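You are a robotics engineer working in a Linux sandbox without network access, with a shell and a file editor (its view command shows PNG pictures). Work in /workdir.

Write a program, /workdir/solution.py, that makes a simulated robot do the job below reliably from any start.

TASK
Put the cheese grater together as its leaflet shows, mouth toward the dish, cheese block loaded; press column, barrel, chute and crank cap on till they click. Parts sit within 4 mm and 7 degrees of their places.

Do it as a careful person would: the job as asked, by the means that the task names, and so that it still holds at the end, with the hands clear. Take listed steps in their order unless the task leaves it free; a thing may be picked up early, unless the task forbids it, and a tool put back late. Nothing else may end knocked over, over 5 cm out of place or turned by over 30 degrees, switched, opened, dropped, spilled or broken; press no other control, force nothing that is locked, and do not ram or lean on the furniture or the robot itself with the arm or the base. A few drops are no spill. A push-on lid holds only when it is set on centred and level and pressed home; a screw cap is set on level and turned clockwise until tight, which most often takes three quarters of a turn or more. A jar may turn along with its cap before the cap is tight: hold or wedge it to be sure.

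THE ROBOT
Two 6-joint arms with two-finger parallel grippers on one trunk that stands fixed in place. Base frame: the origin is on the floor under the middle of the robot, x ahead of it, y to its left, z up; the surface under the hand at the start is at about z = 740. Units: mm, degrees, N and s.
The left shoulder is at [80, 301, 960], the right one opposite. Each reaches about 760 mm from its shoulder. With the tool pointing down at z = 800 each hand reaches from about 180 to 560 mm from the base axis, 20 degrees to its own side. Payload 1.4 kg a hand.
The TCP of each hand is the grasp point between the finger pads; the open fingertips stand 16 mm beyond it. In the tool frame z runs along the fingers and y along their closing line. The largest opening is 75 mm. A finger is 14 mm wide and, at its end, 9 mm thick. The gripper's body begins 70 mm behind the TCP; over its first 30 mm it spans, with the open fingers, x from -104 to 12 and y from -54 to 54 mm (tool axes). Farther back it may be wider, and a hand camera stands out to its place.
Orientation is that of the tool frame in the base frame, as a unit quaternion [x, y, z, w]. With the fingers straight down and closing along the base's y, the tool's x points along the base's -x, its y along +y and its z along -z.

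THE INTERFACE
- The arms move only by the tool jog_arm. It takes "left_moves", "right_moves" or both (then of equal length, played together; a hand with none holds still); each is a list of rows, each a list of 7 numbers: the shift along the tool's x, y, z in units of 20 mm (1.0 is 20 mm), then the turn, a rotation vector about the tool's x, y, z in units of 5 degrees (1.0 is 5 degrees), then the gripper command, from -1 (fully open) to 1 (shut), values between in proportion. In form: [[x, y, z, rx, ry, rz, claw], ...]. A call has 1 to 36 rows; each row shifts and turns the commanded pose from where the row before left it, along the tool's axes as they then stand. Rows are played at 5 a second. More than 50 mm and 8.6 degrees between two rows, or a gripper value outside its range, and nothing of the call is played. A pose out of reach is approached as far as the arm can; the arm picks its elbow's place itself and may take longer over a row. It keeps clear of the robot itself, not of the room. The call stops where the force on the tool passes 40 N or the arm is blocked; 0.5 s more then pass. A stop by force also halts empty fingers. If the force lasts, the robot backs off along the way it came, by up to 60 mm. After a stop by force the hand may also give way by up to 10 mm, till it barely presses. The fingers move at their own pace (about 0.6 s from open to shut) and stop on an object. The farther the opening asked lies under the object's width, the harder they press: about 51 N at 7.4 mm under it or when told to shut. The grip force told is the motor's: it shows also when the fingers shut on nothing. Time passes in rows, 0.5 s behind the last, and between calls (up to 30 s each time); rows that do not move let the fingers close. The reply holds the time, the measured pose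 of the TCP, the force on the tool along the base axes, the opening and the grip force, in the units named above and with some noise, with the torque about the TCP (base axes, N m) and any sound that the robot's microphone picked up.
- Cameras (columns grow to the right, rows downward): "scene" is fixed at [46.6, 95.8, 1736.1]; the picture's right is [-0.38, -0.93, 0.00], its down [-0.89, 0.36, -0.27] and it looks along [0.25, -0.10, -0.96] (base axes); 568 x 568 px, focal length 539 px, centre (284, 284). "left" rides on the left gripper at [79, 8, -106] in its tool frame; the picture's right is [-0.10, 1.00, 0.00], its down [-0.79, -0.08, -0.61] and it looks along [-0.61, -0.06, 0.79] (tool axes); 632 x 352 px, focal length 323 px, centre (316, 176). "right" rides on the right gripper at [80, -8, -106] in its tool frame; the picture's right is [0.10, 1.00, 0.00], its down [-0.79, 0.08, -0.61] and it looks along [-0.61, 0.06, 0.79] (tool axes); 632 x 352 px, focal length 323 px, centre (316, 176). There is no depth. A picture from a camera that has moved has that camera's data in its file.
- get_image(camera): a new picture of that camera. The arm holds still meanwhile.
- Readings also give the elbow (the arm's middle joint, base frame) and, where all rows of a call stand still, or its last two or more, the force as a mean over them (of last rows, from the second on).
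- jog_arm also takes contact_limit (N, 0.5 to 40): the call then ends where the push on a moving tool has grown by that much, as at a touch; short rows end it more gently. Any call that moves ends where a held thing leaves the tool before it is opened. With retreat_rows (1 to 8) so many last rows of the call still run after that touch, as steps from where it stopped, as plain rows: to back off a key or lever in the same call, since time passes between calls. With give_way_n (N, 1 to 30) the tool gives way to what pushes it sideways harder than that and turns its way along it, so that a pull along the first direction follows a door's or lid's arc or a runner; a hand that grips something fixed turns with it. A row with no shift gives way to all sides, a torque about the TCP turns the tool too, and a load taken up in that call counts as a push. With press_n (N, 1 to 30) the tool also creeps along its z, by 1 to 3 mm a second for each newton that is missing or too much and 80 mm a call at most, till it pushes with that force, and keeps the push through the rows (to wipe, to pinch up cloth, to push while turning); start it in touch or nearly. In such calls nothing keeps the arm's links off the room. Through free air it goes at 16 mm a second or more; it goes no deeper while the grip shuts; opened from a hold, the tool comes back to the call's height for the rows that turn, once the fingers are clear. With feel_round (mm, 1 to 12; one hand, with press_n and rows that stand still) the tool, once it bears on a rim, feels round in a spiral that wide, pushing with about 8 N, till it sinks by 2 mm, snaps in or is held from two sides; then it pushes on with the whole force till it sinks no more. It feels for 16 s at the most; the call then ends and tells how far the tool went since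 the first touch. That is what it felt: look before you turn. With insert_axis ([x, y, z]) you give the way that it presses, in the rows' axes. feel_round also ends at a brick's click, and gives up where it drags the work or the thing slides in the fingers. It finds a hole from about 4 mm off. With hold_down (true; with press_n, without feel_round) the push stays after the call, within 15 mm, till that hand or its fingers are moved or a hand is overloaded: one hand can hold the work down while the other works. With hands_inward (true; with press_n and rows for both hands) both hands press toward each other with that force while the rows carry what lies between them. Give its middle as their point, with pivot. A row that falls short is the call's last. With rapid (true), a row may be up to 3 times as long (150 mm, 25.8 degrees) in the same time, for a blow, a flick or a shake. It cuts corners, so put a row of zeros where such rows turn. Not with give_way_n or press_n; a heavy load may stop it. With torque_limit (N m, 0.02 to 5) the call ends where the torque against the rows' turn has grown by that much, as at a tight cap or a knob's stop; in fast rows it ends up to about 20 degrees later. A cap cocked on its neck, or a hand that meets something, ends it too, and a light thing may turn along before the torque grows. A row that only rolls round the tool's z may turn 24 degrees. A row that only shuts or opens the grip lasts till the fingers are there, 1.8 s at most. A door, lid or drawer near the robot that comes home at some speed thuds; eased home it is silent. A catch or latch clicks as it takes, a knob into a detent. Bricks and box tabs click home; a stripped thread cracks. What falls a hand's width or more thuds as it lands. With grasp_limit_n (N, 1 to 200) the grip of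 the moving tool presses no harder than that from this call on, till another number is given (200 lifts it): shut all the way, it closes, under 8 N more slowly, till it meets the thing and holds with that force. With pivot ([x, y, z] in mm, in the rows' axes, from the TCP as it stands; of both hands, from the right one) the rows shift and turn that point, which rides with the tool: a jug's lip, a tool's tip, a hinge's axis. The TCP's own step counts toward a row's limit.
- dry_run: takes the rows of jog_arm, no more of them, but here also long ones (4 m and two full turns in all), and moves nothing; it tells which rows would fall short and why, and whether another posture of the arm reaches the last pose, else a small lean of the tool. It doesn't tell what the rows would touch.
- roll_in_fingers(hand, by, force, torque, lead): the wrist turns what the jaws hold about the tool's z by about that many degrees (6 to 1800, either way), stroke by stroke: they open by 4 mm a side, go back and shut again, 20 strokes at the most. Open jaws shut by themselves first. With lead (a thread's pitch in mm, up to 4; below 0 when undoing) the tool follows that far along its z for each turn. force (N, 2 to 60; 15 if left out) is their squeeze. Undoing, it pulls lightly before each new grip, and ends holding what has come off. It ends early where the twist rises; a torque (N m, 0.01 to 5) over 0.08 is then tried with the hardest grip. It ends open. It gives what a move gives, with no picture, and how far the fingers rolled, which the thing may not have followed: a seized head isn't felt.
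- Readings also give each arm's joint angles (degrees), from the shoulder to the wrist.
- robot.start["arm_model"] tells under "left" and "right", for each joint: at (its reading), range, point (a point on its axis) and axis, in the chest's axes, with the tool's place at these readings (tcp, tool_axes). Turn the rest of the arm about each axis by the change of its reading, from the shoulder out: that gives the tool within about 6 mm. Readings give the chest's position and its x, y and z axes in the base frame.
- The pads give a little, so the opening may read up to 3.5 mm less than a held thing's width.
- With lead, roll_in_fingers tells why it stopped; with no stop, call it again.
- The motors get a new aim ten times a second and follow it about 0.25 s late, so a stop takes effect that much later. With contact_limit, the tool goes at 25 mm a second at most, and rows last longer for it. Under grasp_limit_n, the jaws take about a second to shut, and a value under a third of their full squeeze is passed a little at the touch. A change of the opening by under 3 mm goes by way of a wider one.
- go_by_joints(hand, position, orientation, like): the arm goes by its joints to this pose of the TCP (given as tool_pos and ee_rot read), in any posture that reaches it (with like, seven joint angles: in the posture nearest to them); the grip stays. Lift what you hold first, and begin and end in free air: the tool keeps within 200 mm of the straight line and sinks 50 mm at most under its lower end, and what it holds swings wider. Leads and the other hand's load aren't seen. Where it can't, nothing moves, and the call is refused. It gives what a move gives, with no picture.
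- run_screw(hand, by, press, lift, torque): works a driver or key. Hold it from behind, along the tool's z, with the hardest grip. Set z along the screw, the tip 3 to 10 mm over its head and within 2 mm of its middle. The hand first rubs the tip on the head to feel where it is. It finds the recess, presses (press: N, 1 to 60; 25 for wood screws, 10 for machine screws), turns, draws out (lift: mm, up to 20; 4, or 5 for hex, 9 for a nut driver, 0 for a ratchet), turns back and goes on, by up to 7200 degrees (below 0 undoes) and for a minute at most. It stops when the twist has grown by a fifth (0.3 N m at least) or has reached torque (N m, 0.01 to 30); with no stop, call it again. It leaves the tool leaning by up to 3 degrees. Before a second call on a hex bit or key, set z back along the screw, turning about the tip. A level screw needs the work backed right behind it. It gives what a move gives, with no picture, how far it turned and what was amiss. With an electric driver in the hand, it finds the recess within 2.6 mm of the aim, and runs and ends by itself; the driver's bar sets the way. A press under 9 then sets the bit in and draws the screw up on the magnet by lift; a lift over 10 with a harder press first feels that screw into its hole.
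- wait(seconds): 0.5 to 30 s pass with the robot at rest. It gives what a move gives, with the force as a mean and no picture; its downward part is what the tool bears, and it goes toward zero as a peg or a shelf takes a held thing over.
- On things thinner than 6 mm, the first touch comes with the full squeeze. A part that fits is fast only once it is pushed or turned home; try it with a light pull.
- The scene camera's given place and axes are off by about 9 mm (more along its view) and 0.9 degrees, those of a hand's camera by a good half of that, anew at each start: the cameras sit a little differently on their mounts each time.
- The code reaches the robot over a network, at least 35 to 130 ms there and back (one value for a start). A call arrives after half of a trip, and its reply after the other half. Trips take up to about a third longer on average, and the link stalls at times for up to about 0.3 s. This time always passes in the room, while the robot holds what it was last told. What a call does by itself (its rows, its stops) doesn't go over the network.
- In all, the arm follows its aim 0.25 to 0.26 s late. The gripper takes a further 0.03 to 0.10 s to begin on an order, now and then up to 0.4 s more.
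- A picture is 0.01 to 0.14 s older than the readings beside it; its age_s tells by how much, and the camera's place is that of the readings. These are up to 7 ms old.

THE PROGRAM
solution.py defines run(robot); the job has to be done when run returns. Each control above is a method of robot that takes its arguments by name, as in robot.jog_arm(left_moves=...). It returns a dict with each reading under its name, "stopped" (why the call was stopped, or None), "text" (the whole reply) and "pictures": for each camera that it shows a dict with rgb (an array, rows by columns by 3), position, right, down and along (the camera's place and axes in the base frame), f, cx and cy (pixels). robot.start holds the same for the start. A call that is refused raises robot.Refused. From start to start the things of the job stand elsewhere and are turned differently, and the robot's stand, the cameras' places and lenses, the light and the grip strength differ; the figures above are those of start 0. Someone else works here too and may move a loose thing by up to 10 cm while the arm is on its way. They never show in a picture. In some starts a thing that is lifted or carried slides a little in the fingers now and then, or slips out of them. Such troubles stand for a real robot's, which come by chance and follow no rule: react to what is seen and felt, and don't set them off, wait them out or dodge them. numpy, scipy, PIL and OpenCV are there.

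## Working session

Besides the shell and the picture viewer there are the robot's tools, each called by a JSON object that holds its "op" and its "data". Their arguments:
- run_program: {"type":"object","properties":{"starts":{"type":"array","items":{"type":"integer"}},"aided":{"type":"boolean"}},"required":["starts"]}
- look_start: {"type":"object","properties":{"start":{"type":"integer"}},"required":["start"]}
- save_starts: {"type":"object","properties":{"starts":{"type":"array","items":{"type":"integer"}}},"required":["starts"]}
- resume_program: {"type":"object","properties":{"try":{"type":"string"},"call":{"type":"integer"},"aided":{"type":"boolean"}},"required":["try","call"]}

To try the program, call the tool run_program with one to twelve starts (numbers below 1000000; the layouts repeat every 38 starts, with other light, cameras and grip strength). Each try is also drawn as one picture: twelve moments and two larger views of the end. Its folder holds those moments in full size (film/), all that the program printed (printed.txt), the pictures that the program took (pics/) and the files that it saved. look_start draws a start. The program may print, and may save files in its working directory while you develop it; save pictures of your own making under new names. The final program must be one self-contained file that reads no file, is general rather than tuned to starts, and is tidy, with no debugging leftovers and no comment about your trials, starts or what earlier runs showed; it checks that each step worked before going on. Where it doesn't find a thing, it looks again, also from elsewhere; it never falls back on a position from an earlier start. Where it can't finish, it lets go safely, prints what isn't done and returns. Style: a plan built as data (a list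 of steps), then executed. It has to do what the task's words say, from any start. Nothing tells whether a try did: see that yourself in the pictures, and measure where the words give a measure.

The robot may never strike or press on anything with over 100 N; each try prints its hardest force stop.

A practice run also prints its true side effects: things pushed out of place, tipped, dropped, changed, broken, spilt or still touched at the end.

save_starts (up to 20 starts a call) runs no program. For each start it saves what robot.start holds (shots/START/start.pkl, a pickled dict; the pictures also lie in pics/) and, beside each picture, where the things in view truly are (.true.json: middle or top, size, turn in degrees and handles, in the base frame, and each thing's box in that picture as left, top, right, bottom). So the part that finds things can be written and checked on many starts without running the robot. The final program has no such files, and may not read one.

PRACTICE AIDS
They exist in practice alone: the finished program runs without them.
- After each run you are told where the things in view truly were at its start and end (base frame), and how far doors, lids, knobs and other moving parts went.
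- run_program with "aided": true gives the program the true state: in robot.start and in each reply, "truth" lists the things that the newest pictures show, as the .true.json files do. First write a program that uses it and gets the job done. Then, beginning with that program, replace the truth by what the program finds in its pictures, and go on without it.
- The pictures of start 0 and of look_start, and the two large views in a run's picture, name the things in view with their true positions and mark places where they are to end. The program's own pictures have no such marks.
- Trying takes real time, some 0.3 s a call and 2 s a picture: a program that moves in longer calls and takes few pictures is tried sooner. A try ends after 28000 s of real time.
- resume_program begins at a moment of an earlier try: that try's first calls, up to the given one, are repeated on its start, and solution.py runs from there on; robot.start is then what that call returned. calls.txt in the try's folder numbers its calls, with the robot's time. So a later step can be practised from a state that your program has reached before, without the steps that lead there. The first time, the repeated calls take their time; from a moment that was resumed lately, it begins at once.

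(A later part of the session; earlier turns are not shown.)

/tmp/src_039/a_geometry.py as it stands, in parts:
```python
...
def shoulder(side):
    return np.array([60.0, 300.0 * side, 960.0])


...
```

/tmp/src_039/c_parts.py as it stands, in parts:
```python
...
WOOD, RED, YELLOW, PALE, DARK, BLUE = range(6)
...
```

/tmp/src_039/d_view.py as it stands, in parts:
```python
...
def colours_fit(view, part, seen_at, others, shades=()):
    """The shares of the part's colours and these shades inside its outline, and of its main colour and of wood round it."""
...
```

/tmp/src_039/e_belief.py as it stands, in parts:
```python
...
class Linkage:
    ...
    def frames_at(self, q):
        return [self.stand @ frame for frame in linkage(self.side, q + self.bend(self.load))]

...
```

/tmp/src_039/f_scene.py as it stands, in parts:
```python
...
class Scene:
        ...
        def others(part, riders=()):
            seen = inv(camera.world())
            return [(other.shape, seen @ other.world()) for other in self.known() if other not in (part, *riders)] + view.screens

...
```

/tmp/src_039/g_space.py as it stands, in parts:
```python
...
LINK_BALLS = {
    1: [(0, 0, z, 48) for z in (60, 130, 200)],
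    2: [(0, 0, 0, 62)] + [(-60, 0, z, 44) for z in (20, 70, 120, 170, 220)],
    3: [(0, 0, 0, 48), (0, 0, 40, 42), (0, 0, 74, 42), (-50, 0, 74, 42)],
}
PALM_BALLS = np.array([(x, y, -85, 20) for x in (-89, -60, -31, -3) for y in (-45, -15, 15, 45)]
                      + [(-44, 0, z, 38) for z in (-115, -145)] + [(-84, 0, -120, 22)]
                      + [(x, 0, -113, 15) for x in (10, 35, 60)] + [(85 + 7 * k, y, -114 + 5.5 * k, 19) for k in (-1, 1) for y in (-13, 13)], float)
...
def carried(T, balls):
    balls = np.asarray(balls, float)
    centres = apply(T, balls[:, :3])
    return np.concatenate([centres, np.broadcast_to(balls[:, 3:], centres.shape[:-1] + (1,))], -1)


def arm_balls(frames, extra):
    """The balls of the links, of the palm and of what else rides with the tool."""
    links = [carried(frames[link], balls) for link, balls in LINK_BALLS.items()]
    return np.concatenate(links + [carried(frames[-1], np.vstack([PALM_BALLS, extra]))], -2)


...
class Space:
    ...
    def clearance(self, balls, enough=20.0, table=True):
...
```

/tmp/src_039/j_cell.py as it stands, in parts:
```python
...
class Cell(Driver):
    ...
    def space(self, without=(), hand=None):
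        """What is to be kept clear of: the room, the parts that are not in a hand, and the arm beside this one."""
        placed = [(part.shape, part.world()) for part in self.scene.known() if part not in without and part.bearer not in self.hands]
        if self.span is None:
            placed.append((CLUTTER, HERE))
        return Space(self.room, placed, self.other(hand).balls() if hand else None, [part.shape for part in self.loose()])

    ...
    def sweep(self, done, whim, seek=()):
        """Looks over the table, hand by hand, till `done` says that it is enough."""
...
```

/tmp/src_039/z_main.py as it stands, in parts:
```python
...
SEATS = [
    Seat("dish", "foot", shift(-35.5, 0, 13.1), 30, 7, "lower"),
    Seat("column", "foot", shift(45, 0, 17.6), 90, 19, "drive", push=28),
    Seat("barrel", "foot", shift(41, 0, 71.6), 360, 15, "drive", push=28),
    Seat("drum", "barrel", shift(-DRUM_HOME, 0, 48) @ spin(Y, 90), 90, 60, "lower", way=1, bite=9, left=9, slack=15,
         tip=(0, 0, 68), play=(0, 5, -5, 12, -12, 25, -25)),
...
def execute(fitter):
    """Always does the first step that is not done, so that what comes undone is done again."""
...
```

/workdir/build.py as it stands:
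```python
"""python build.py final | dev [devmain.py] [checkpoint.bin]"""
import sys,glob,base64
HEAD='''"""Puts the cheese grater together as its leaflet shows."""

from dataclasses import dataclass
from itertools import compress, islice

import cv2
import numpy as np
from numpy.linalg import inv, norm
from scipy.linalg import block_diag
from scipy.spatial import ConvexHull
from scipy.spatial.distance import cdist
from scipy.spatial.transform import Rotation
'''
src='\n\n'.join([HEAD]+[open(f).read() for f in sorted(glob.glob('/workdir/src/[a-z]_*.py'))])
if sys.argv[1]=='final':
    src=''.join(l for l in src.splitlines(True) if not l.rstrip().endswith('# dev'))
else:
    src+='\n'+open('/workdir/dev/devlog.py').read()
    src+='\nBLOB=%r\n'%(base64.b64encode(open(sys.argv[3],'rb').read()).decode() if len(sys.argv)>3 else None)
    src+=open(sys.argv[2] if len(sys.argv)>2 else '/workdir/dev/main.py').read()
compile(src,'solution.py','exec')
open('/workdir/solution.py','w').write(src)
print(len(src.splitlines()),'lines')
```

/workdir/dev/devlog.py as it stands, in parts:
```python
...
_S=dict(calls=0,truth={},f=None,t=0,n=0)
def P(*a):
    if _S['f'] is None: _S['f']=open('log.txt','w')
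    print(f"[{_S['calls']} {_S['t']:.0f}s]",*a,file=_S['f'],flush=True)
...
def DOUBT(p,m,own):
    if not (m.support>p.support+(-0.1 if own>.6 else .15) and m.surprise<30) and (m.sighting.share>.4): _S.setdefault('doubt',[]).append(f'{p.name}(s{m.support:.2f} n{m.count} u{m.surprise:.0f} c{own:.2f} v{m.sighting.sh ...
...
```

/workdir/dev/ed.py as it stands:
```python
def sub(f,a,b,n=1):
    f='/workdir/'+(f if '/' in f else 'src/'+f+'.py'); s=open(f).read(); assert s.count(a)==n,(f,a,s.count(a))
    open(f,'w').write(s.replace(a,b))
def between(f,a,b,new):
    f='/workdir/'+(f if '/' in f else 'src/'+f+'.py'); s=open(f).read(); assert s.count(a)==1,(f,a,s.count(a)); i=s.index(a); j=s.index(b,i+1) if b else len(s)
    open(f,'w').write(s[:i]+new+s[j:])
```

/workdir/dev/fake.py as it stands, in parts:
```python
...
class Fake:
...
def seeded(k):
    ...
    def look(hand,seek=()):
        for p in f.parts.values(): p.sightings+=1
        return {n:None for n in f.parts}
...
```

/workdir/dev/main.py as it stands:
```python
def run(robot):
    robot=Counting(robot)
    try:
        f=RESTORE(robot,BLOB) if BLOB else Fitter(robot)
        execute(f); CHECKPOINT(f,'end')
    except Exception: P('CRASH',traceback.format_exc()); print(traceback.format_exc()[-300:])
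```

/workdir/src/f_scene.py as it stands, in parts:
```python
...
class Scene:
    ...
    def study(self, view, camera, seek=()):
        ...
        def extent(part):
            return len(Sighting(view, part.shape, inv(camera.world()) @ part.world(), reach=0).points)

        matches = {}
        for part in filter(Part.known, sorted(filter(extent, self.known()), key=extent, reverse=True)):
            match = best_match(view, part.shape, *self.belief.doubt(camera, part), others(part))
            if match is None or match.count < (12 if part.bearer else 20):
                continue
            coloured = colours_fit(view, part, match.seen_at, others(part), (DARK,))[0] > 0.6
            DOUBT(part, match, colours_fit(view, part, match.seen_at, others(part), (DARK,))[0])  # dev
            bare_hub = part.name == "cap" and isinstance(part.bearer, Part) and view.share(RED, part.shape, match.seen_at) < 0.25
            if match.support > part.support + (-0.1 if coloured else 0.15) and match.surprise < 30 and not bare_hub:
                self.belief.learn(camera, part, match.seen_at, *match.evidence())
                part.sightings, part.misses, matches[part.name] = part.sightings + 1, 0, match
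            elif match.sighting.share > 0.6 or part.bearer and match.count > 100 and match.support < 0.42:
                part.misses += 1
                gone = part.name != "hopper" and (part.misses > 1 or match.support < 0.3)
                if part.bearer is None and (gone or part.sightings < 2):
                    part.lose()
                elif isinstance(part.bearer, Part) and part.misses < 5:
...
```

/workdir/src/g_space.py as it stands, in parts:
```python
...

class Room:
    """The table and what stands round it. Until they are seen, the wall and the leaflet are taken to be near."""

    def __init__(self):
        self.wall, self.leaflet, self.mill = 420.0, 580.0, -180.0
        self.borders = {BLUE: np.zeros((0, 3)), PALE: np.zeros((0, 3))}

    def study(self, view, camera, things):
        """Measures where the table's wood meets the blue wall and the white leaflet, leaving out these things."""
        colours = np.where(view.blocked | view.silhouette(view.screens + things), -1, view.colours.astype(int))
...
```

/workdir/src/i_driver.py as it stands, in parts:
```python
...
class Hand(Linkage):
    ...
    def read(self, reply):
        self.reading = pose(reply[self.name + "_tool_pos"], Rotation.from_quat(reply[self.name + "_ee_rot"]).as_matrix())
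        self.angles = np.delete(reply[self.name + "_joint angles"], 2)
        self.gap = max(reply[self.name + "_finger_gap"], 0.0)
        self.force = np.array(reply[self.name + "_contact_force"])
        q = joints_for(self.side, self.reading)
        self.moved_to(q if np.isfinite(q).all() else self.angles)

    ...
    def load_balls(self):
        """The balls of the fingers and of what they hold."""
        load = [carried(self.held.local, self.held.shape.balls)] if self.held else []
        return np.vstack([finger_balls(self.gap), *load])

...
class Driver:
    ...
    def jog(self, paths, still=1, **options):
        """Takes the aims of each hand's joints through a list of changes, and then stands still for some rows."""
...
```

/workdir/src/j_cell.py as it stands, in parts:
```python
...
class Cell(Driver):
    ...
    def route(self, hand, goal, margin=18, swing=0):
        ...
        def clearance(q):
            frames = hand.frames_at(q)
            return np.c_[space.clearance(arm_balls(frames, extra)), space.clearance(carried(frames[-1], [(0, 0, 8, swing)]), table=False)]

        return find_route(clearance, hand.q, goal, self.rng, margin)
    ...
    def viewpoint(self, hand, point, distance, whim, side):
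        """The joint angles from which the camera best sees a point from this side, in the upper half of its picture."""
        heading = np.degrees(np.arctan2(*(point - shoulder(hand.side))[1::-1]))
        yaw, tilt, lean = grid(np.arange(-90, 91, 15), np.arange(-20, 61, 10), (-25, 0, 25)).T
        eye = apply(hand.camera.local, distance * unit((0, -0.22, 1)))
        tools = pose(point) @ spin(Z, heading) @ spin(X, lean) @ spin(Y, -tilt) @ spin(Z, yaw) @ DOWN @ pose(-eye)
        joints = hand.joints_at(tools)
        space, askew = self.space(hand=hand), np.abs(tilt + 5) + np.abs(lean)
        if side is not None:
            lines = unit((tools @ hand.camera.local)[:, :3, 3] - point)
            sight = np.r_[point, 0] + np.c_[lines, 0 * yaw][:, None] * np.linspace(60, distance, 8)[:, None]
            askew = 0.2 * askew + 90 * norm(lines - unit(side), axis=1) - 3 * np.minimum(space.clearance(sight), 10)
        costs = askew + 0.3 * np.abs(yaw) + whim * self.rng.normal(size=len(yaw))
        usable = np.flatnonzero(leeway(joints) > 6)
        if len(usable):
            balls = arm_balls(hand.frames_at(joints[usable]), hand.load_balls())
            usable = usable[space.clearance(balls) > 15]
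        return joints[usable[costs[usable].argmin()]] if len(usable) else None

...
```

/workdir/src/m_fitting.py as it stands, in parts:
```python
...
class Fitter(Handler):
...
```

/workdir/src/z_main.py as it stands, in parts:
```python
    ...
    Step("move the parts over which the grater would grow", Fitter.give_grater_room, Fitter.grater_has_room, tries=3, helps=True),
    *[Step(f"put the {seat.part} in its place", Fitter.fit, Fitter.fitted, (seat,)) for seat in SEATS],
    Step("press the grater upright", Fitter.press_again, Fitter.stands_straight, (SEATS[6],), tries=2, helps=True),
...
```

```bash
cd /workdir && sed -n 1405,1453p runs/040_start317/log.txt | grep -v ' jog ' | cut -c1-230; echo; sed -n 1478,1521p runs/040_start324/log.txt | grep -v ' jog ' | cut -c1-230
```

```text
[829 1053s]   step l miss [2.2 0.2 0.9] 0.3 lag [-0.3 -0.2 -0.  -0.8  0.4  0.1]
[830 1054s]   step l miss [1.  0.5 1. ] 0.3 lag [-0.2 -0.2 -0.3 -0.5  0.4  0.1]
[831 1055s]   step l miss [0.3 0.  0.5] 0.4 lag [-0.1 -0.3 -0.2 -0.3  0.4  0.1]
[831 1055s] PRESS lined chute left 8.5 [-0.   0.3  8.5 -0.1 -0.   0.4] F [ 4.2 -3.2  0.3] clicks 3 0
[832 1056s]   slide l short 6.6 left 7.0 push 0.0 res 4.8 side [-0.2  0.2  0. ] F [ 1.3 -1.2  4.8] lag [-0.1  0.5 -0.4 -0.2  0.4  0.1]
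[833 1057s]   slide l short 6.4 left 6.4 push 0.0 res 2.3 side [-0.3  0.2  0. ] F [-4.5  2.8  2.3] lag [-0.1  0.3 -0.1 -0.2  0.4  0.1]
[834 1058s]   slide l short 6.0 left 6.7 push 1.5 res 7.4 side [-0.2  0.  -0. ] F [ 0.  -0.5  7.4] lag [-0.1  0.4  0.2 -0.6  0.3  0.1]
[835 1059s]   slide l short 6.0 left 6.8 push 2.0 res 7.6 side [-0.3  0.  -0. ] F [-0.4  0.4  7.6] lag [-0.1  0.5  0.3 -0.6  0.3  0.1]
[836 1060s]   slide l short 5.5 left 6.8 push 2.0 res 11.0 side [-0.1  0.6  0. ] F [-0.7  0.  11. ] lag [ 0.   0.6  0.2 -0.4  0.2  0.1]
[836 1060s] PRESS touched chute left 6.8 [-0.6 -0.1  5.5 -0.5  0.1  0.4] F [-0.7  0.  11. ] clicks 3 0
[837 1061s]   feel short 6.0 left 6.4 res 4.8 drag 1.2 want [-0.2  0.5  0. ] at [-0.2  0.1  0. ] F [-0.4 -0.2  4.8] 0.6
[838 1062s]   feel short 6.1 left 6.5 res 4.7 drag 0.0 want [0.7 0.3 0. ] at [1.5 0.7 0. ] F [-3.2  0.6  4.7] 0.7
[839 1063s]   feel short 6.0 left 6.4 res 5.0 drag 0.0 want [ 0.7 -0.6 -0. ] at [ 0.3 -0.3 -0. ] F [-0.8  1.   5. ] 0.2
[840 1064s]   feel short 6.1 left 6.8 res 7.1 drag 1.0 want [-0.1 -1.1 -0. ] at [ 0.  -0.2 -0. ] F [0.3 0.1 7.1] 0.4
[841 1065s]   feel short 6.2 left 6.4 res 4.1 drag 0.4 want [-1.  -0.7 -0. ] at [-1.1 -1.4 -0. ] F [-0.1  1.4  4.1] 0.4
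[842 1066s]   feel short 5.8 left 6.9 res 10.2 drag 0.5 want [-1.4  0.2  0. ] at [-0.4 -0.1 -0. ] F [ 2.2 -3.7 10.1] 0.7
[843 1067s]   feel short 6.1 left 6.5 res 5.5 drag 0.8 want [-1.   1.1  0. ] at [-0.1  1.1  0. ] F [ 1.1 -0.4  5.5] 0.7
[844 1068s]   feel short 5.9 left 6.1 res 3.8 drag 0.3 want [-0.2  1.6  0. ] at [1. 2. 0.] F [-2.6  0.8  3.8] 0.9
[845 1069s]   feel short 5.8 left 7.0 res 10.8 drag 0.0 want [0.8 1.5 0. ] at [0.4 0.5 0. ] F [ 1.7 -1.5 10.8] 0.3
[846 1070s]   feel short 5.6 left 6.5 res 8.6 drag 0.0 want [1.6 0.8 0. ] at [1.3 1.4 0. ] F [-1.2 -0.3  8.6] 0.6
[847 1071s]   feel short 5.4 left 6.0 res 6.6 drag 1.0 want [ 1.9 -0.1  0. ] at [0.7 0.9 0. ] F [-3.   2.4  6.6] 0.3
[848 1072s]   feel short 5.5 left 6.1 res 6.2 drag 1.5 want [ 1.6 -1.1 -0. ] at [ 0.  -0.6 -0. ] F [-0.3 -1.   6.2] 0.4
[849 1073s]    text: heard: pop
[849 1073s]   feel short 4.9 left 6.1 res 10.4 drag 3.1 want [ 1.  -1.8 -0. ] at [-0.4 -0.4 -0. ] F [ 0.7 -1.5 10.4] 0.6
[849 1073s] PRESS missed chute left 6.1 [-0.4  0.4  4.9  0.1 -0.5 -1.2] F [ 0.7 -1.5 10.4] clicks 3 1
[851 1075s] SETBACK check_joints < engage < fit < attempt :: <run_path>.Setback: a joint of the grater has popped open

[886 1206s]   step l miss [-0.3  0.3 -0.7] 0.1 lag [-0.   0.   0.7 -1.   0.6  0.5]
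[887 1206s]   step l miss [ 0.  -0.2  1.1] 0.1 lag [-0.   0.2 -0.2 -0.4  0.6  0.4]
[888 1208s]   step l miss [-0.8  0.3 -1.4] 0.2 lag [-0.   0.2  0.5 -0.7  0.6  0.4]
[890 1208s] LOOK l barrel:0.74/109/0 drum:0.90/28/2 crank:0.67/56/1 chute:0.86/134/0 cheese:0.75/117/2 cap:0.75/52/0 dish:0.83/31/0 | miss [] lost []
[890 1208s]    held [  11.1   -0.2   25.1 -114.8 -114.8   23. ]
[891 1210s]   step l miss [-0.4 -0.8  0.9] 0.0 lag [-0.   0.2 -0.  -0.3  0.4  0.4]
[892 1211s]   step l miss [ 0.   0.3 -0.5] 0.1 lag [ 0.1  0.2  0.2 -0.7  0.6  0.6]
[893 1212s]   step l miss [ 0.   0.7 -1.4] 0.2 lag [-0.   0.2  0.3 -0.8  0.6  0.4]
[894 1214s]   step l miss [0.4 0.3 0.9] 0.1 lag [-0.2  0.3 -0.3 -0.3  0.5  0.4]
[894 1214s] PRESS lined chute left 8.1 [-0.2  0.5  8.1 -0.   0.   0. ] F [-0.6  0.8  0.3] clicks 3 0
[895 1214s]   slide l short 6.7 left 7.2 push 0.0 res 5.9 side [ 1.  -0.1 -0. ] F [ 0.5 -0.4  5.9] lag [-0.1  0.3 -0.1 -0.6  0.5  0.3]
[896 1216s]   slide l short 6.5 left 6.5 push 0.0 res 2.0 side [ 0.5  0.3 -0. ] F [-5.1  4.3  2.1] lag [-0.2  0.2  0.2 -0.9  0.5  0.3]
[897 1217s]   slide l short 5.7 left 6.5 push 1.5 res 7.8 side [ 0.5  0.9 -0. ] F [-0.3  0.3  7.8] lag [-0.1  0.3  0.3 -0.7 -0.3  0.2]
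[898 1218s]   slide l short 5.8 left 6.6 push 0.5 res 8.2 side [ 0.4  1.  -0. ] F [-0.3 -0.6  8.2] lag [-0.2  0.2  0.5 -0.9 -0.3  0.2]
[899 1219s]   slide l short 4.9 left 5.7 push 2.0 res 7.9 side [-0.1  1.   0. ] F [-3.8  2.9  7.9] lag [-0.1  0.1  0.6 -0.6 -0.5  0.1]
[900 1220s]   slide l short 5.0 left 5.8 push 1.0 res 7.6 side [-0.5  2.1  0. ] F [-5.   3.2  7.7] lag [-0.2  0.2  0.7 -0.8 -0.5  0.1]
[901 1221s]   slide l short 5.3 left 6.2 push 2.0 res 8.5 side [-1.1  1.4  0. ] F [ 0.9 -1.9  8.5] lag [-0.2 -0.   0.5 -0.4 -0.6  0.1]
[901 1221s] PRESS touched chute left 6.2 [-1.6 -0.8  5.3  0.   0.6  0.4] F [ 0.9 -1.9  8.5] clicks 3 0
[902 1222s]   feel short 5.8 left 6.7 res 8.3 drag 1.5 want [-0.2  0.5  0. ] at [ 0.9 -0.1 -0. ] F [ 2.5 -3.8  8.3] 0.7
[903 1223s]    text: heard: pop
[903 1223s]   feel short 5.1 left 6.3 res 11.0 drag 3.3 want [ 0.7  0.3 -0. ] at [ 0.5 -1.1 -0. ] F [ 2.  -1.8 11. ] 1.0
[903 1223s] PRESS missed chute left 6.3 [-1.2 -0.2  5.1 -0.4  0.2 -1.3] F [ 2.  -1.8 11. ] clicks 3 1
[907 1227s] SETBACK check_joints < engage < fit < attempt :: <run_path>.Setback: a joint of the grater has popped open
```

```bash
cd /workdir && export OMP_NUM_THREADS=1 OPENBLAS_NUM_THREADS=1 && rm -rf /tmp/src_040 && cp -r src /tmp/src_040 && python - <<'E'
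exec(open('/workdir/dev/ed.py').read())
sub('f_scene','''            coloured = colours_fit(view, part, match.seen_at, others(part), (DARK,))[0] > 0.6
''','''            coloured = colours_fit(view, part, match.seen_at, others(part), (DARK,))[0]
''')
sub('f_scene','DOUBT(part, match, colours_fit(view, part, match.seen_at, others(part), (DARK,))[0])','DOUBT(part, match, coloured)')
sub('f_scene','part.support + (-0.1 if coloured else 0.15) and','part.support + np.interp(coloured, (0.4, 0.6), (0.15, -0.1)) and')
sub('g_space','''class Room:
''','''def own_clearance(frames):
    """How far the palm and its camera keep from their own upper arm and shoulder."""
    arm, palm = carried(frames[1], LINK_BALLS[1] + [(0, 0, 0, 50)])[..., None, :], carried(frames[-1], PALM_BALLS)[..., None, :, :]
    return (norm(arm[..., :3] - palm[..., :3], axis=-1) - arm[..., 3] - palm[..., 3]).min((-1, -2))


class Room:
''')
sub('j_cell','''            return np.c_[space.clearance(arm_balls(frames, extra)), space.clearance(carried(frames[-1], [(0, 0, 8, swing)]), table=False)]
''','''            swept = carried(frames[-1], [(0, 0, 8, swing)])
            return np.c_[space.clearance(arm_balls(frames, extra)), space.clearance(swept, table=False), own_clearance(frames)]
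''')
sub('j_cell','''            balls = arm_balls(hand.frames_at(joints[usable]), hand.load_balls())
            usable = usable[space.clearance(balls) > 15]
''','''            frames = hand.frames_at(joints[usable])
            usable = usable[np.minimum(space.clearance(arm_balls(frames, hand.load_balls())), own_clearance(frames)) > 15]
''')
sub('z_main','''Fitter.fit, Fitter.fitted, (seat,)) for seat in SEATS]''','''Fitter.fit, Fitter.fitted, (seat,), tries=9) for seat in SEATS]''')
E
python build.py dev && cat dev/allfake.sh && sed -n 1,200p dev/fake.py | tail -40
```

```text
2752 lines
#!/bin/bash
cd /workdir; export OMP_NUM_THREADS=1 OPENBLAS_NUM_THREADS=1
(FK=a timeout 2000 python dev/fake.py $(seq 0 2 37) > /tmp/a.txt 2>&1 & FK=b timeout 2000 python dev/fake.py $(seq 1 2 37) > /tmp/b.txt 2>&1; wait)
cat /tmp/a.txt /tmp/b.txt | grep -v "is put" | uniq | cut -c1-130 | sed 's/ calls /:/; s/ secs /,/' | tr '\n' ' '; echo
cat /tmp/fk[ab]/log.txt | grep '=====\|CHOOSE\|STAND\|STEP move' | awk '/=====/{k=$4; n=0} /STAND|STEP move/{print k,$0} /CHOOSE/{ if (($NF=="-inf" || $NF+0<'${1:-17}') && n++<1) print k, $0}' | cut -c1-150
    T={solution._NAMES.get(t['name'],t['name']):true_pose(t) for t in d}; T['hopper']=T['mill hopper']@shift(-35); room=Room()
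    room.wall=T['hopper'][1,3]+708; room.leaflet=T['hopper'][0,3]+35+230; room.mill=T['hopper'][1,3]-80
    return {n:T[n] for n in LOOKS},room
class Fake:
    Refused=RuntimeError
    def __init__(s,k):
        s.start=pickle.load(open(f'/workdir/shots/{k}/start.pkl','rb')); s.r={k:v for k,v in s.start.items()}; s.r['text']=''; s.r['stopped']=None; s.width={}; s.cmd={}; s.want=0
    def jog_arm(s,**kw):
        for h in SIDES:
            if h+'_moves' in kw:
                T=pose(s.r[h+'_tool_pos'],Rotation.from_quat(s.r[h+'_ee_rot']).as_matrix()); assert 0<len(kw[h+'_moves'])<=36
                q=joints_for(SIDES[h],T); C=s.cmd.get(h,T); H=np.array([.1,.2,.12,.7,.5,.6])
                for row in kw[h+'_moves']:
                    st=np.array(row[:6])*Driver.ROW; assert norm(st[:3])<=50 and norm(st[3:])<=8.6,st
                    C=C@from_step(st); c=joints_for(SIDES[h],C); q=np.clip(q,c-H,c+H)
                s.cmd[h]=C; T=linkage(SIDES[h],q)[-1]; s.r[h+'_joint angles']=list(np.insert(q,2,0).round(1))
                if row[6]<1: s.width[h]=0
                s.r[h+'_tool_pos']=list(T[:3,3].round(1)); s.r[h+'_ee_rot']=list(Rotation.from_matrix(T[:3,:3]).as_quat().round(3)); s.r[h+'_finger_gap']=max((1-row[6])*37.5,s.want*(row[6]==1))
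        return s.r
    def get_image(s,camera): return s.r
def seeded(k):
    f=Fitter(Counting(Fake(k))); T,f.room=layout(k)
    for n,p in f.parts.items(): p.lay(T[n],1,1); p.sightings=5
    pl=[T[n][:2,3] for n in T if n!='hopper']; f.span=np.min(pl,0),np.max(pl,0)
    def look(hand,seek=()):
        for p in f.parts.values(): p.sightings+=1
        return {n:None for n in f.parts}
    f.look=look; slide=f.slide; leave=f.leave
    def l2(j,short):
        leave(j,0)
    f.leave=l2
    def d2(j,t): f.clicks+=1; return t
    f.drive=f.pinch=d2
    seize=f.seize
    def p2(part,move): f.robot.r.want=move.width; seize(part,move)
    f.seize=p2; f.view=None; f.scene.square_scores=lambda *a:1.0*(np.abs(ROLLS-1)<.5)
    return f
if __name__=='__main__':
    for k in map(int,sys.argv[1:]):
        f=seeded(k); t=time.time(); solution._S['calls']=0; solution.P('=====',k); execute(f); print(k,'calls',solution._S['calls'],'secs',round(time.time()-t),flush=True)
```

```bash
cd /workdir && export OMP_NUM_THREADS=1 OPENBLAS_NUM_THREADS=1 && cat > /tmp/ownt.py <<'E'
import sys,os
sys.path.insert(0,'/workdir/dev'); sys.argv=[sys.argv[0]]+sys.argv[1:]
import fake
from fake import *
for k in map(int,sys.argv[1:]):
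    f=seeded(k); t=time.time(); solution._S['calls']=0; solution.P('=====',k)
    low=[99,None]; jog=f.jog
    def j2(paths,*a,**kw):
        for hand,path in paths.items():
            if len(path):
                c=own_clearance(hand.frames_at(hand.q+np.array(path))).min()
                if c<low[0]: low[:]=c,solution._S['calls']
        return jog(paths,*a,**kw)
    f.jog=j2
    n=[0]; look=f.look
    def l2(h,seek=()): n[0]+=1; return look(h,seek)
    f.look=l2
    for whim in (0,10,30,50):
        n[0]=0; f.sweep(lambda:False,whim); print(f'whim{whim}:{n[0]}',end=' ')
    print('low',round(low[0]),end=' | '); low[0]=99
    execute(f); print(k,'calls',solution._S['calls'],'secs',round(time.time()-t),'own',round(low[0]),low[1],flush=True)
E
(FK=a timeout 400 python /tmp/ownt.py 12 18 7 25 1 33 > /tmp/a.txt 2>&1 & FK=b timeout 400 python /tmp/ownt.py 36 0 15 22 9 30 > /tmp/b.txt 2>&1; wait); cat /tmp/a.txt /tmp/b.txt
```

```text
whim0:9 whim10:13 whim30:13 whim50:13 low 19 | the grater is put together
12 calls 541 secs 62 own 48 57
whim0:9 whim10:13 whim30:13 whim50:13 low 20 | the grater is put together
18 calls 465 secs 36 own 37 441
whim0:9 whim10:13 whim30:13 whim50:13 low 17 | the grater is put together
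7 calls 524 secs 73 own 24 57
whim0:9 whim10:13 whim30:13 whim50:13 low 18 | the grater is put together
25 calls 576 secs 91 own 40 78
whim0:9 whim10:13 whim30:13 whim50:13 low 18 | the grater is put together
1 calls 517 secs 52 own 38 127
whim0:9 whim10:13 whim30:13 whim50:13 low 18 | the grater is put together
33 calls 569 secs 53 own 23 57
whim0:9 whim10:13 whim30:13 whim50:13 low 20 | the grater is put together
36 calls 552 secs 85 own 30 456
whim0:9 whim10:13 whim30:13 whim50:13 low 20 | the grater is put together
0 calls 494 secs 39 own 25 106
whim0:9 whim10:13 whim30:13 whim50:13 low 17 | the grater is put together
15 calls 466 secs 55 own 24 57
whim0:9 whim10:13 whim30:13 whim50:13 low 16 | the grater is put together
22 calls 501 secs 35 own 24 57
whim0:9 whim10:13 whim30:13 whim50:13 low 19 | the grater is put together
9 calls 628 secs 63 own 49 600
```

```bash
cd /workdir && python build.py final && python dev/lint.py; grep -n 'LOG\|_tr(\|# dev\|DEBUG\|DOUBT\|CHECKPOINT\|traceback\|open(\|truth\|pickle' solution.py; sed -n 1,40p solution.py; wc solution.py; cp solution.py /tmp/solution_041.py; rm -rf /tmp/src_041; cp -r src /tmp/src_041
```

```text
2619 lines
unused globals ['run']
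stored only set()
unused local hides {'_eye'}
long [1020, 1193, 1578, 1852]
"""Puts the cheese grater together as its leaflet shows."""

from dataclasses import dataclass
from itertools import compress, islice

import cv2
import numpy as np
from numpy.linalg import inv, norm
from scipy.linalg import block_diag
from scipy.spatial import ConvexHull
from scipy.spatial.distance import cdist
from scipy.spatial.transform import Rotation


# ---------------------------------------------------------------- poses
# A pose is a 4 x 4 matrix; a step is a shift (mm) and a rotation vector (degrees).

X, Y, Z = np.eye(3)
HERE = np.eye(4)
DOWN = np.diag([-1.0, 1.0, -1.0, 1.0])
TABLE = 740.0


def unit(v):
    v = np.asarray(v, float)
    return v / np.maximum(norm(v, axis=-1, keepdims=True), 1e-12)


def pose(position=(0, 0, 0), rotation=np.eye(3)):
    T = np.zeros(np.broadcast_shapes(np.shape(position)[:-1], np.shape(rotation)[:-2]) + (4, 4))
    T[..., :3, :3], T[..., :3, 3], T[..., 3, 3] = rotation, position, 1
    return T


def turning(vectors):
    matrices = Rotation.from_rotvec(np.radians(vectors).reshape(-1, 3)).as_matrix()
    return matrices.reshape(np.shape(vectors)[:-1] + (3, 3))


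def shift(x=0.0, y=0.0, z=0.0):
  2619  15882 132124 solution.py
```

{"op": "run_program", "data": {"starts": [380,381,382,383,384,385,386,387,388,389,390,391], "aided": false}}

```text
start 380: the program ran to its end; ended at 1141 s after 870 calls; force stops 0; side effects: none; picture: runs/041_start380/film.png
truly, at the start (base frame, mm): grater foot middle [272.0, 101.0, 758.0], turned -90.0 degrees; cheese dish middle [391.0, 176.0, 757.0], turned 102.0 degrees; grater drum middle [517.0, 74.0, 788.0], turned -111.0 degrees; grater crank middle [414.0, -1.0, 759.0], turned 148.0 degrees; cheese block middle [311.0, -155.0, 758.0], turned 77.0 degrees; cheese pusher middle [517.0, -130.0, 771.0], turned 15.0 degrees; grater column middle [254.0, 239.0, 774.0], turned 165.0 degrees; grater barrel middle [518.0, 299.0, 783.0], turned -96.0 degrees; crank cap middle [410.0, 351.0, 747.0], turned 65.0 degrees; feed chute middle [293.0, -88.0, 761.0], turned 164.0 degrees; mill hopper middle [365.0, -280.0, 770.0], turned 0.0 degrees
truly, at the end (base frame, mm): grater foot middle [272.0, 101.0, 758.0], turned -90.0 degrees; cheese dish middle [272.0, 136.0, 770.0], turned 72.0 degrees; grater drum middle [272.0, 54.0, 860.0], turned -180.0 degrees; grater crank middle [275.0, 8.0, 835.0], turned 16.0 degrees; cheese pusher middle [270.0, 57.0, 952.0], turned 89.0 degrees; grater column middle [272.0, 56.0, 793.0], turned -1.0 degrees; grater barrel middle [272.0, 60.0, 856.0], turned -90.0 degrees; crank cap middle [272.0, 7.0, 861.0], turned -1.0 degrees; feed chute middle [271.0, 56.0, 914.0], turned 88.0 degrees; mill hopper middle [365.0, -280.0, 770.0], turned 0.0 degrees; cast iron pot middle [335.0, -485.0, 778.0], turned -90.0 degrees
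the grater is put together

start 381: the program ran to its end; ended at 1252 s after 976 calls; force stops 0; side effects: none; picture: runs/041_start381/film.png
truly, at the start (base frame, mm): grater foot middle [399.0, 114.0, 758.0], turned -90.0 degrees; cheese dish middle [604.0, 260.0, 757.0], turned -160.0 degrees; grater drum middle [475.0, 367.0, 788.0], turned 38.0 degrees; grater crank middle [522.0, 17.0, 759.0], turned 102.0 degrees; cheese block middle [658.0, -116.0, 758.0], turned -58.0 degrees; cheese pusher middle [489.0, 90.0, 771.0], turned -2.0 degrees; grater column middle [364.0, 361.0, 774.0], turned -175.0 degrees; grater barrel middle [400.0, 276.0, 783.0], turned -164.0 degrees; crank cap middle [438.0, -4.0, 747.0], turned -174.0 degrees; feed chute middle [497.0, 215.0, 761.0], turned 15.0 degrees; cast iron pot middle [435.0, -435.0, 778.0], turned -90.0 degrees; mill hopper middle [465.0, -230.0, 770.0], turned 0.0 degrees; sieve disc middle [400.0, -615.0, 751.0], turned 90.0 degrees; mill paddle middle [535.0, -620.0, 786.0], turned 120.0 degrees; cross bar middle [630.0, -410.0, 751.0], turned -180.0 degrees
truly, at the end (base frame, mm): grater foot middle [399.0, 114.0, 758.0], turned -90.0 degrees; cheese dish middle [401.0, 149.0, 770.0], turned -133.0 degrees; grater drum middle [400.0, 66.0, 860.0], turned -3.0 degrees; grater crank middle [403.0, 20.0, 835.0], turned 19.0 degrees; cheese pusher middle [402.0, 68.0, 952.0], turned 89.0 degrees; grater column middle [399.0, 69.0, 793.0], turned 88.0 degrees; grater barrel middle [400.0, 73.0, 856.0], turned -90.0 degrees; crank cap middle [400.0, 20.0, 861.0], turned 0.0 degrees; feed chute middle [400.0, 69.0, 914.0], turned 88.0 degrees; mill hopper middle [465.0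, -230.0, 770.0], turned 0.0 degrees; cast iron pot middle [435.0, -435.0, 778.0], turned -90.0 degrees
the grater is put together

start 382: the program ran to its end; ended at 1224 s after 879 calls; force stops 0; side effects: none; picture: runs/041_start382/film.png
truly, at the start (base frame, mm): grater foot middle [322.0, 69.0, 758.0], turned -89.0 degrees; cheese dish middle [447.0, 172.0, 757.0], turned 105.0 degrees; grater drum middle [323.0, -100.0, 788.0], turned -157.0 degrees; grater crank middle [610.0, 143.0, 759.0], turned 114.0 degrees; cheese block middle [396.0, -97.0, 758.0], turned 136.0 degrees; cheese pusher middle [618.0, -163.0, 771.0], turned -25.0 degrees; grater column middle [535.0, -33.0, 774.0], turned 165.0 degrees; grater barrel middle [346.0, 358.0, 783.0], turned -133.0 degrees; crank cap middle [564.0, -98.0, 747.0], turned 141.0 degrees; feed chute middle [447.0, 59.0, 761.0], turned -174.0 degrees; mill hopper middle [415.0, -280.0, 770.0], turned 0.0 degrees; cast iron pot middle [385.0, -485.0, 778.0], turned -90.0 degrees
truly, at the end (base frame, mm): grater foot middle [322.0, 68.0, 758.0], turned -89.0 degrees; cheese dish middle [321.0, 103.0, 770.0], turned 69.0 degrees; grater drum middle [323.0, 21.0, 860.0], turned 2.0 degrees; grater crank middle [327.0, -25.0, 835.0], turned 19.0 degrees; cheese block middle [324.0, 25.0, 903.0], turned 92.0 degrees; cheese pusher middle [324.0, 24.0, 952.0], turned 93.0 degrees; grater column middle [323.0, 23.0, 793.0], turned 91.0 degrees; grater barrel middle [323.0, 27.0, 856.0], turned -89.0 degrees; crank cap middle [324.0, -25.0, 861.0], turned -180.0 degrees; feed chute middle [323.0, 24.0, 914.0], turned -87.0 degrees; mill hopper middle [415.0, -280.0, 770.0],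 turned 0.0 degrees; cast iron pot middle [385.0, -485.0, 778.0], turned -90.0 degrees
the grater is put together

start 383: the program ran to its end; ended at 1371 s after 1048 calls; force stops 0; side effects: none; picture: runs/041_start383/film.png
truly, at the start (base frame, mm): grater foot middle [306.0, 130.0, 758.0], turned -94.0 degrees; cheese dish middle [389.0, 303.0, 757.0], turned 7.0 degrees; grater drum middle [428.0, 64.0, 788.0], turned -79.0 degrees; grater crank middle [458.0, -80.0, 759.0], turned -74.0 degrees; cheese block middle [492.0, 253.0, 758.0], turned 75.0 degrees; cheese pusher middle [369.0, -11.0, 771.0], turned 41.0 degrees; grater column middle [218.0, 189.0, 774.0], turned -90.0 degrees; grater barrel middle [509.0, 396.0, 783.0], turned -175.0 degrees; crank cap middle [428.0, 207.0, 747.0], turned -48.0 degrees; feed chute middle [295.0, -71.0, 761.0], turned 173.0 degrees; cast iron pot middle [335.0, -435.0, 778.0], turned -90.0 degrees; mill hopper middle [365.0, -230.0, 770.0], turned 0.0 degrees; cross bar middle [530.0, -410.0, 751.0], turned -180.0 degrees; sieve disc middle [300.0, -615.0, 751.0], turned 90.0 degrees; mill paddle middle [435.0, -620.0, 786.0], turned 120.0 degrees; mill crank middle [535.0, -591.0, 760.0], turned -90.0 degrees
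truly, at the end (base frame, mm): grater foot middle [306.0, 130.0, 758.0], turned -94.0 degrees; cheese dish middle [308.0, 165.0, 770.0], turned 175.0 degrees; grater drum middle [303.0, 83.0, 860.0], turned -11.0 degrees; grater crank middle [304.0, 36.0, 835.0], turned 6.0 degrees; cheese pusher middle [305.0, 88.0, 952.0], turned 87.0 degrees; grater column middle [303.0, 85.0, 793.0], turned -93.0 degrees; grater barrel middle [303.0, 90.0, 856.0], turned -93.0 degrees; crank cap middle [301.0, 37.0, 861.0], turned 177.0 degrees; feed chute middle [303.0, 86.0, 914.0], turned -93.0 degrees; mill hopper middle [365.0, -230.0, 770.0], turned 0.0 degrees; cast iron pot middle [335.0, -435.0, 778.0], turned -90.0 degrees; cross bar middle [530.0, -410.0, 751.0], turned -180.0 degrees
setback: the dish is not seen where it was
setback: a joint of the grater has popped open
the grater is put together

start 384: the program ran to its end; ended at 1834 s after 1428 calls; force stops 0; side effects: none; picture: runs/041_start384/film.png
truly, at the start (base frame, mm): grater foot middle [314.0, 23.0, 758.0], turned -70.0 degrees; cheese dish middle [450.0, 72.0, 757.0], turned -179.0 degrees; grater drum middle [557.0, 251.0, 788.0], turned -175.0 degrees; grater crank middle [561.0, 3.0, 759.0], turned 131.0 degrees; cheese block middle [351.0, -129.0, 758.0], turned 79.0 degrees; cheese pusher middle [443.0, 181.0, 771.0], turned 25.0 degrees; grater column middle [465.0, 310.0, 774.0], turned -54.0 degrees; grater barrel middle [360.0, 357.0, 783.0], turned 137.0 degrees; crank cap middle [421.0, -105.0, 747.0], turned 128.0 degrees; feed chute middle [278.0, -158.0, 761.0], turned 4.0 degrees; mill hopper middle [365.0, -280.0, 770.0], turned 0.0 degrees
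truly, at the end (base frame, mm): grater foot middle [315.0, 23.0, 758.0], turned -70.0 degrees; cheese dish middle [303.0, 57.0, 770.0], turned 173.0 degrees; grater drum middle [331.0, -22.0, 860.0], turned 26.0 degrees; grater crank middle [348.0, -65.0, 834.0], turned -172.0 degrees; cheese pusher middle [329.0, -21.0, 952.0], turned -65.0 degrees; grater column middle [330.0, -19.0, 793.0], turned -157.0 degrees; grater barrel middle [328.0, -16.0, 856.0], turned -65.0 degrees; crank cap middle [351.0, -64.0, 860.0], turned 25.0 degrees; feed chute middle [330.0, -20.0, 914.0], turned -65.0 degrees; mill hopper middle [365.0, -280.0, 770.0], turned 0.0 degrees; cast iron pot middle [335.0, -485.0, 778.0], turned -90.0 degrees
setback: the barrel has slid in the fingers
setback: the cap has slid in the fingers
the grater is put together

start 385: the program ran to its end; ended at 1292 s after 978 calls; force stops 0; side effects: none; picture: runs/041_start385/film.png
truly, at the start (base frame, mm): grater foot middle [309.0, 169.0, 758.0], turned 93.0 degrees; cheese dish middle [424.0, 134.0, 757.0], turned 91.0 degrees; grater drum middle [472.0, 230.0, 788.0], turned -94.0 degrees; grater crank middle [504.0, 40.0, 759.0], turned 148.0 degrees; cheese block middle [541.0, 158.0, 758.0], turned 36.0 degrees; cheese pusher middle [321.0, -54.0, 771.0], turned 10.0 degrees; grater column middle [246.0, 0.0, 774.0], turned -82.0 degrees; grater barrel middle [362.0, 342.0, 783.0], turned 36.0 degrees; crank cap middle [239.0, 322.0, 747.0], turned -61.0 degrees; feed chute middle [395.0, -37.0, 761.0], turned 141.0 degrees; mill hopper middle [365.0, -230.0, 770.0], turned 0.0 degrees
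truly, at the end (base frame, mm): grater foot middle [317.0, 99.0, 758.0], turned 102.0 degrees; cheese dish middle [325.0, 65.0, 770.0], turned -27.0 degrees; cheese pusher middle [309.0, 144.0, 952.0], turned -77.0 degrees; grater barrel middle [309.0, 139.0, 856.0], turned 101.0 degrees; feed chute middle [308.0, 143.0, 914.0], turned 103.0 degrees; mill hopper middle [365.0, -230.0, 770.0], turned 0.0 degrees; cast iron pot middle [335.0, -435.0, 778.0], turned -90.0 degrees; cross bar middle [530.0, -410.0, 751.0], turned -180.0 degrees
setback: a move was stopped: stopped in row 4 (right hand): the held thing left the tool; the commanded pose is now the measured one
the grater is put together

start 386: the program ran to its end; ended at 1597 s after 1213 calls; force stops 0; side effects: none; picture: runs/041_start386/film.png
truly, at the start (base frame, mm): grater foot middle [310.0, -11.0, 758.0], turned -90.0 degrees; cheese dish middle [365.0, 145.0, 757.0], turned 105.0 degrees; grater drum middle [530.0, 181.0, 788.0], turned 80.0 degrees; grater crank middle [446.0, -50.0, 759.0], turned -103.0 degrees; cheese block middle [277.0, 128.0, 758.0], turned 168.0 degrees; cheese pusher middle [240.0, -148.0, 771.0], turned -169.0 degrees; grater column middle [461.0, 265.0, 774.0], turned -145.0 degrees; grater barrel middle [314.0, 270.0, 783.0], turned -40.0 degrees; crank cap middle [504.0, -109.0, 747.0], turned -159.0 degrees; feed chute middle [338.0, -159.0, 761.0], turned 99.0 degrees; mill hopper middle [365.0, -280.0, 770.0], turned 0.0 degrees
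truly, at the end (base frame, mm): grater foot middle [310.0, -11.0, 758.0], turned -90.0 degrees; cheese dish middle [309.0, 25.0, 770.0], turned 96.0 degrees; grater drum middle [310.0, -59.0, 860.0], turned 1.0 degrees; grater crank middle [310.0, -105.0, 835.0], turned 107.0 degrees; cheese pusher middle [310.0, -55.0, 952.0], turned 92.0 degrees; grater column middle [310.0, -56.0, 793.0], turned 91.0 degrees; grater barrel middle [309.0, -52.0, 856.0], turned -89.0 degrees; crank cap middle [310.0, -105.0, 861.0], turned 1.0 degrees; feed chute middle [310.0, -56.0, 914.0], turned 91.0 degrees; mill hopper middle [365.0, -280.0, 770.0], turned 0.0 degrees; cast iron pot middle [335.0, -485.0, 778.0], turned -90.0 degrees
setback: the right hand met something
setback: the right hand met something
setback: the right hand met something
the grater is put together

start 387: the program ran to its end; ended at 1582 s after 1256 calls; force stops 0; side effects: none; picture: runs/041_start387/film.png
truly, at the start (base frame, mm): grater foot middle [465.0, 162.0, 758.0], turned -88.0 degrees; cheese dish middle [643.0, 134.0, 757.0], turned 166.0 degrees; grater drum middle [491.0, 407.0, 788.0], turned 169.0 degrees; grater crank middle [507.0, 21.0, 759.0], turned -92.0 degrees; cheese block middle [380.0, -26.0, 758.0], turned -96.0 degrees; cheese pusher middle [647.0, -96.0, 771.0], turned -62.0 degrees; grater column middle [409.0, 367.0, 774.0], turned 121.0 degrees; grater barrel middle [602.0, 286.0, 783.0], turned -62.0 degrees; crank cap middle [429.0, -82.0, 747.0], turned 80.0 degrees; feed chute middle [442.0, 0.0, 761.0], turned -54.0 degrees; cast iron pot middle [485.0, -435.0, 778.0], turned -90.0 degrees; mill hopper middle [515.0, -230.0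, 770.0], turned 0.0 degrees; sieve disc middle [450.0, -615.0, 751.0], turned 90.0 degrees; mill paddle middle [585.0, -620.0, 786.0], turned 120.0 degrees; cross bar middle [680.0, -410.0, 751.0], turned -180.0 degrees
truly, at the end (base frame, mm): grater foot middle [465.0, 162.0, 758.0], turned -88.0 degrees; cheese dish middle [465.0, 198.0, 770.0], turned 175.0 degrees; grater drum middle [467.0, 115.0, 860.0], turned 3.0 degrees; grater crank middle [472.0, 69.0, 835.0], turned 19.0 degrees; cheese pusher middle [468.0, 117.0, 952.0], turned -89.0 degrees; grater column middle [467.0, 117.0, 793.0], turned 2.0 degrees; grater barrel middle [466.0, 121.0, 856.0], turned -88.0 degrees; crank cap middle [469.0, 68.0, 861.0], turned 3.0 degrees; feed chute middle [467.0, 117.0, 914.0], turned -89.0 degrees; mill hopper middle [515.0, -230.0, 770.0], turned 0.0 degrees; cast iron pot middle [485.0, -435.0, 778.0], turned -90.0 degrees
setback: the cap did not go in
the grater is put together

start 388: the program ran to its end; ended at 1497 s after 1090 calls; force stops 0; side effects: none; picture: runs/041_start388/film.png
truly, at the start (base frame, mm): grater foot middle [380.0, 102.0, 758.0], turned -52.0 degrees; cheese dish middle [522.0, 295.0, 757.0], turned -14.0 degrees; grater drum middle [579.0, 134.0, 788.0], turned 100.0 degrees; grater crank middle [510.0, 128.0, 759.0], turned 82.0 degrees; cheese block middle [307.0, -65.0, 758.0], turned -57.0 degrees; cheese pusher middle [462.0, -111.0, 771.0], turned -154.0 degrees; grater column middle [590.0, 212.0, 774.0], turned -9.0 degrees; grater barrel middle [415.0, 286.0, 783.0], turned 59.0 degrees; crank cap middle [364.0, -166.0, 747.0], turned 140.0 degrees; feed chute middle [527.0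, 21.0, 761.0], turned -54.0 degrees; mill hopper middle [415.0, -280.0, 770.0], turned 0.0 degrees
truly, at the end (base frame, mm): grater foot middle [380.0, 102.0, 758.0], turned -52.0 degrees; cheese dish middle [359.0, 131.0, 770.0], turned 0.0 degrees; grater drum middle [409.0, 64.0, 860.0], turned -148.0 degrees; grater crank middle [439.0, 29.0, 835.0], turned 77.0 degrees; cheese pusher middle [408.0, 67.0, 952.0], turned 129.0 degrees; grater column middle [407.0, 66.0, 793.0], turned -52.0 degrees; grater barrel middle [405.0, 69.0, 856.0], turned -51.0 degrees; crank cap middle [438.0, 28.0, 861.0], turned -141.0 degrees; feed chute middle [408.0, 66.0, 914.0], turned 129.0 degrees; mill hopper middle [415.0, -280.0, 770.0], turned 0.0 degrees; cast iron pot middle [385.0, -485.0, 778.0], turned -90.0 degrees
the grater is put together

start 389: the program ran to its end; ended at 1407 s after 1065 calls; force stops 0; side effects: none; picture: runs/041_start389/film.png
truly, at the start (base frame, mm): grater foot middle [400.0, 142.0, 758.0], turned 77.0 degrees; cheese dish middle [566.0, 192.0, 757.0], turned -145.0 degrees; grater drum middle [628.0, 6.0, 788.0], turned -99.0 degrees; grater crank middle [627.0, 323.0, 759.0], turned 172.0 degrees; cheese block middle [470.0, -131.0, 758.0], turned 55.0 degrees; cheese pusher middle [371.0, -12.0, 771.0], turned -167.0 degrees; grater column middle [508.0, 335.0, 774.0], turned 175.0 degrees; grater barrel middle [374.0, 345.0, 783.0], turned -48.0 degrees; crank cap middle [550.0, -87.0, 747.0], turned -69.0 degrees; feed chute middle [486.0, -3.0, 761.0], turned -130.0 degrees; mill hopper middle [465.0, -280.0, 770.0], turned 0.0 degrees
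truly, at the end (base frame, mm): grater foot middle [399.0, 64.0, 758.0], turned 77.0 degrees; cheese dish middle [391.0, 28.0, 770.0], turned 147.0 degrees; grater drum middle [410.0, 111.0, 860.0], turned 170.0 degrees; grater crank middle [423.0, 155.0, 835.0], turned -33.0 degrees; cheese pusher middle [410.0, 108.0, 952.0], turned -102.0 degrees; grater column middle [409.0, 108.0, 793.0], turned -12.0 degrees; grater barrel middle [408.0, 104.0, 856.0], turned 77.0 degrees; crank cap middle [421.0, 156.0, 861.0], turned -8.0 degrees; feed chute middle [409.0, 108.0, 914.0], turned 78.0 degrees; mill hopper middle [465.0, -280.0, 770.0], turned 0.0 degrees; cast iron pot middle [435.0, -485.0, 778.0], turned -90.0 degrees
setback: the drum is not seen where it was
the grater is put together

start 390: the program ran to its end; ended at 2308 s after 1539 calls; force stops 0; side effects: g cap on the floor; picture: runs/041_start390/film.png
truly, at the start (base frame, mm): grater foot middle [393.0, 93.0, 758.0], turned -93.0 degrees; cheese dish middle [513.0, 126.0, 757.0], turned 155.0 degrees; grater drum middle [375.0, 413.0, 788.0], turned 5.0 degrees; grater crank middle [634.0, 294.0, 759.0], turned 25.0 degrees; cheese block middle [629.0, 66.0, 758.0], turned 19.0 degrees; cheese pusher middle [552.0, -21.0, 771.0], turned -168.0 degrees; grater column middle [507.0, 253.0, 774.0], turned -12.0 degrees; grater barrel middle [399.0, 277.0, 783.0], turned -66.0 degrees; crank cap middle [506.0, 339.0, 747.0], turned 126.0 degrees; feed chute middle [469.0, -94.0, 761.0], turned 4.0 degrees; cast iron pot middle [435.0, -435.0, 778.0], turned -90.0 degrees; mill hopper middle [465.0, -230.0, 770.0], turned 0.0 degrees; sieve disc middle [400.0,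 -615.0, 751.0], turned 90.0 degrees; cross bar middle [630.0, -410.0, 751.0], turned -180.0 degrees; mill paddle middle [535.0, -620.0, 786.0], turned 120.0 degrees
truly, at the end (base frame, mm): grater foot middle [393.0, 93.0, 758.0], turned -93.0 degrees; cheese dish middle [395.0, 127.0, 770.0], turned 126.0 degrees; grater drum middle [392.0, 45.0, 861.0], turned -1.0 degrees; grater crank middle [392.0, 0.0, 834.0], turned 95.0 degrees; cheese block middle [629.0, 66.0, 758.0], turned 19.0 degrees; cheese pusher middle [552.0, -21.0, 771.0], turned -168.0 degrees; grater column middle [391.0, 48.0, 793.0], turned 178.0 degrees; grater barrel middle [392.0, 52.0, 857.0], turned -91.0 degrees; feed chute middle [469.0, -94.0, 761.0], turned 4.0 degrees; mill hopper middle [465.0, -230.0, 770.0], turned 0.0 degrees; cast iron pot middle [435.0, -435.0, 778.0], turned -90.0 degrees
setback: a move was stopped: stopped in row 8 (left hand): the held thing left the tool; the commanded pose is now the measured one
setback: the cap did not go in
setback: a move was stopped: stopped in row 9 (right hand): the held thing left the tool; the commanded pose is now the measured one
setback: not found: cap
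setback: not found: cap
setback: not found: cap
setback: not found: cap
not done: put the cap in its place; put the chute in its place; put the cheese in its place; put the pusher in its place

start 391: the program ran to its end; ended at 1251 s after 889 calls; force stops 0; side effects: none; picture: runs/041_start391/film.png
truly, at the start (base frame, mm): grater foot middle [362.0, 20.0, 758.0], turned 79.0 degrees; cheese dish middle [579.0, 109.0, 757.0], turned -61.0 degrees; grater drum middle [500.0, -114.0, 788.0], turned 135.0 degrees; grater crank middle [319.0, 156.0, 759.0], turned -171.0 degrees; cheese block middle [304.0, -105.0, 758.0], turned 159.0 degrees; cheese pusher middle [467.0, 103.0, 771.0], turned -81.0 degrees; grater column middle [363.0, 323.0, 774.0], turned -41.0 degrees; grater barrel middle [465.0, 242.0, 783.0], turned 0.0 degrees; crank cap middle [380.0, -130.0, 747.0], turned 58.0 degrees; feed chute middle [565.0, -20.0, 761.0], turned 9.0 degrees; mill hopper middle [415.0, -280.0, 770.0], turned 0.0 degrees; cheese grater leaflet middle [745.0, 103.0, 873.0], turned -89.0 degrees
truly, at the end (base frame, mm): grater foot middle [362.0, 20.0, 758.0], turned 79.0 degrees; cheese dish middle [355.0, -17.0, 770.0], turned -137.0 degrees; grater drum middle [371.0, 67.0, 860.0], turned 169.0 degrees; grater crank middle [381.0, 112.0, 834.0], turned -74.0 degrees; cheese pusher middle [371.0, 66.0, 952.0], turned -100.0 degrees; grater column middle [371.0, 64.0, 793.0], turned 169.0 degrees; grater barrel middle [370.0, 61.0, 856.0], turned 79.0 degrees; crank cap middle [381.0, 113.0, 860.0], turned 169.0 degrees; feed chute middle [371.0, 65.0, 914.0], turned 80.0 degrees; mill hopper middle [415.0, -280.0, 770.0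], turned 0.0 degrees; cast iron pot middle [385.0, -485.0, 778.0], turned -90.0 degrees
the grater is put together
```

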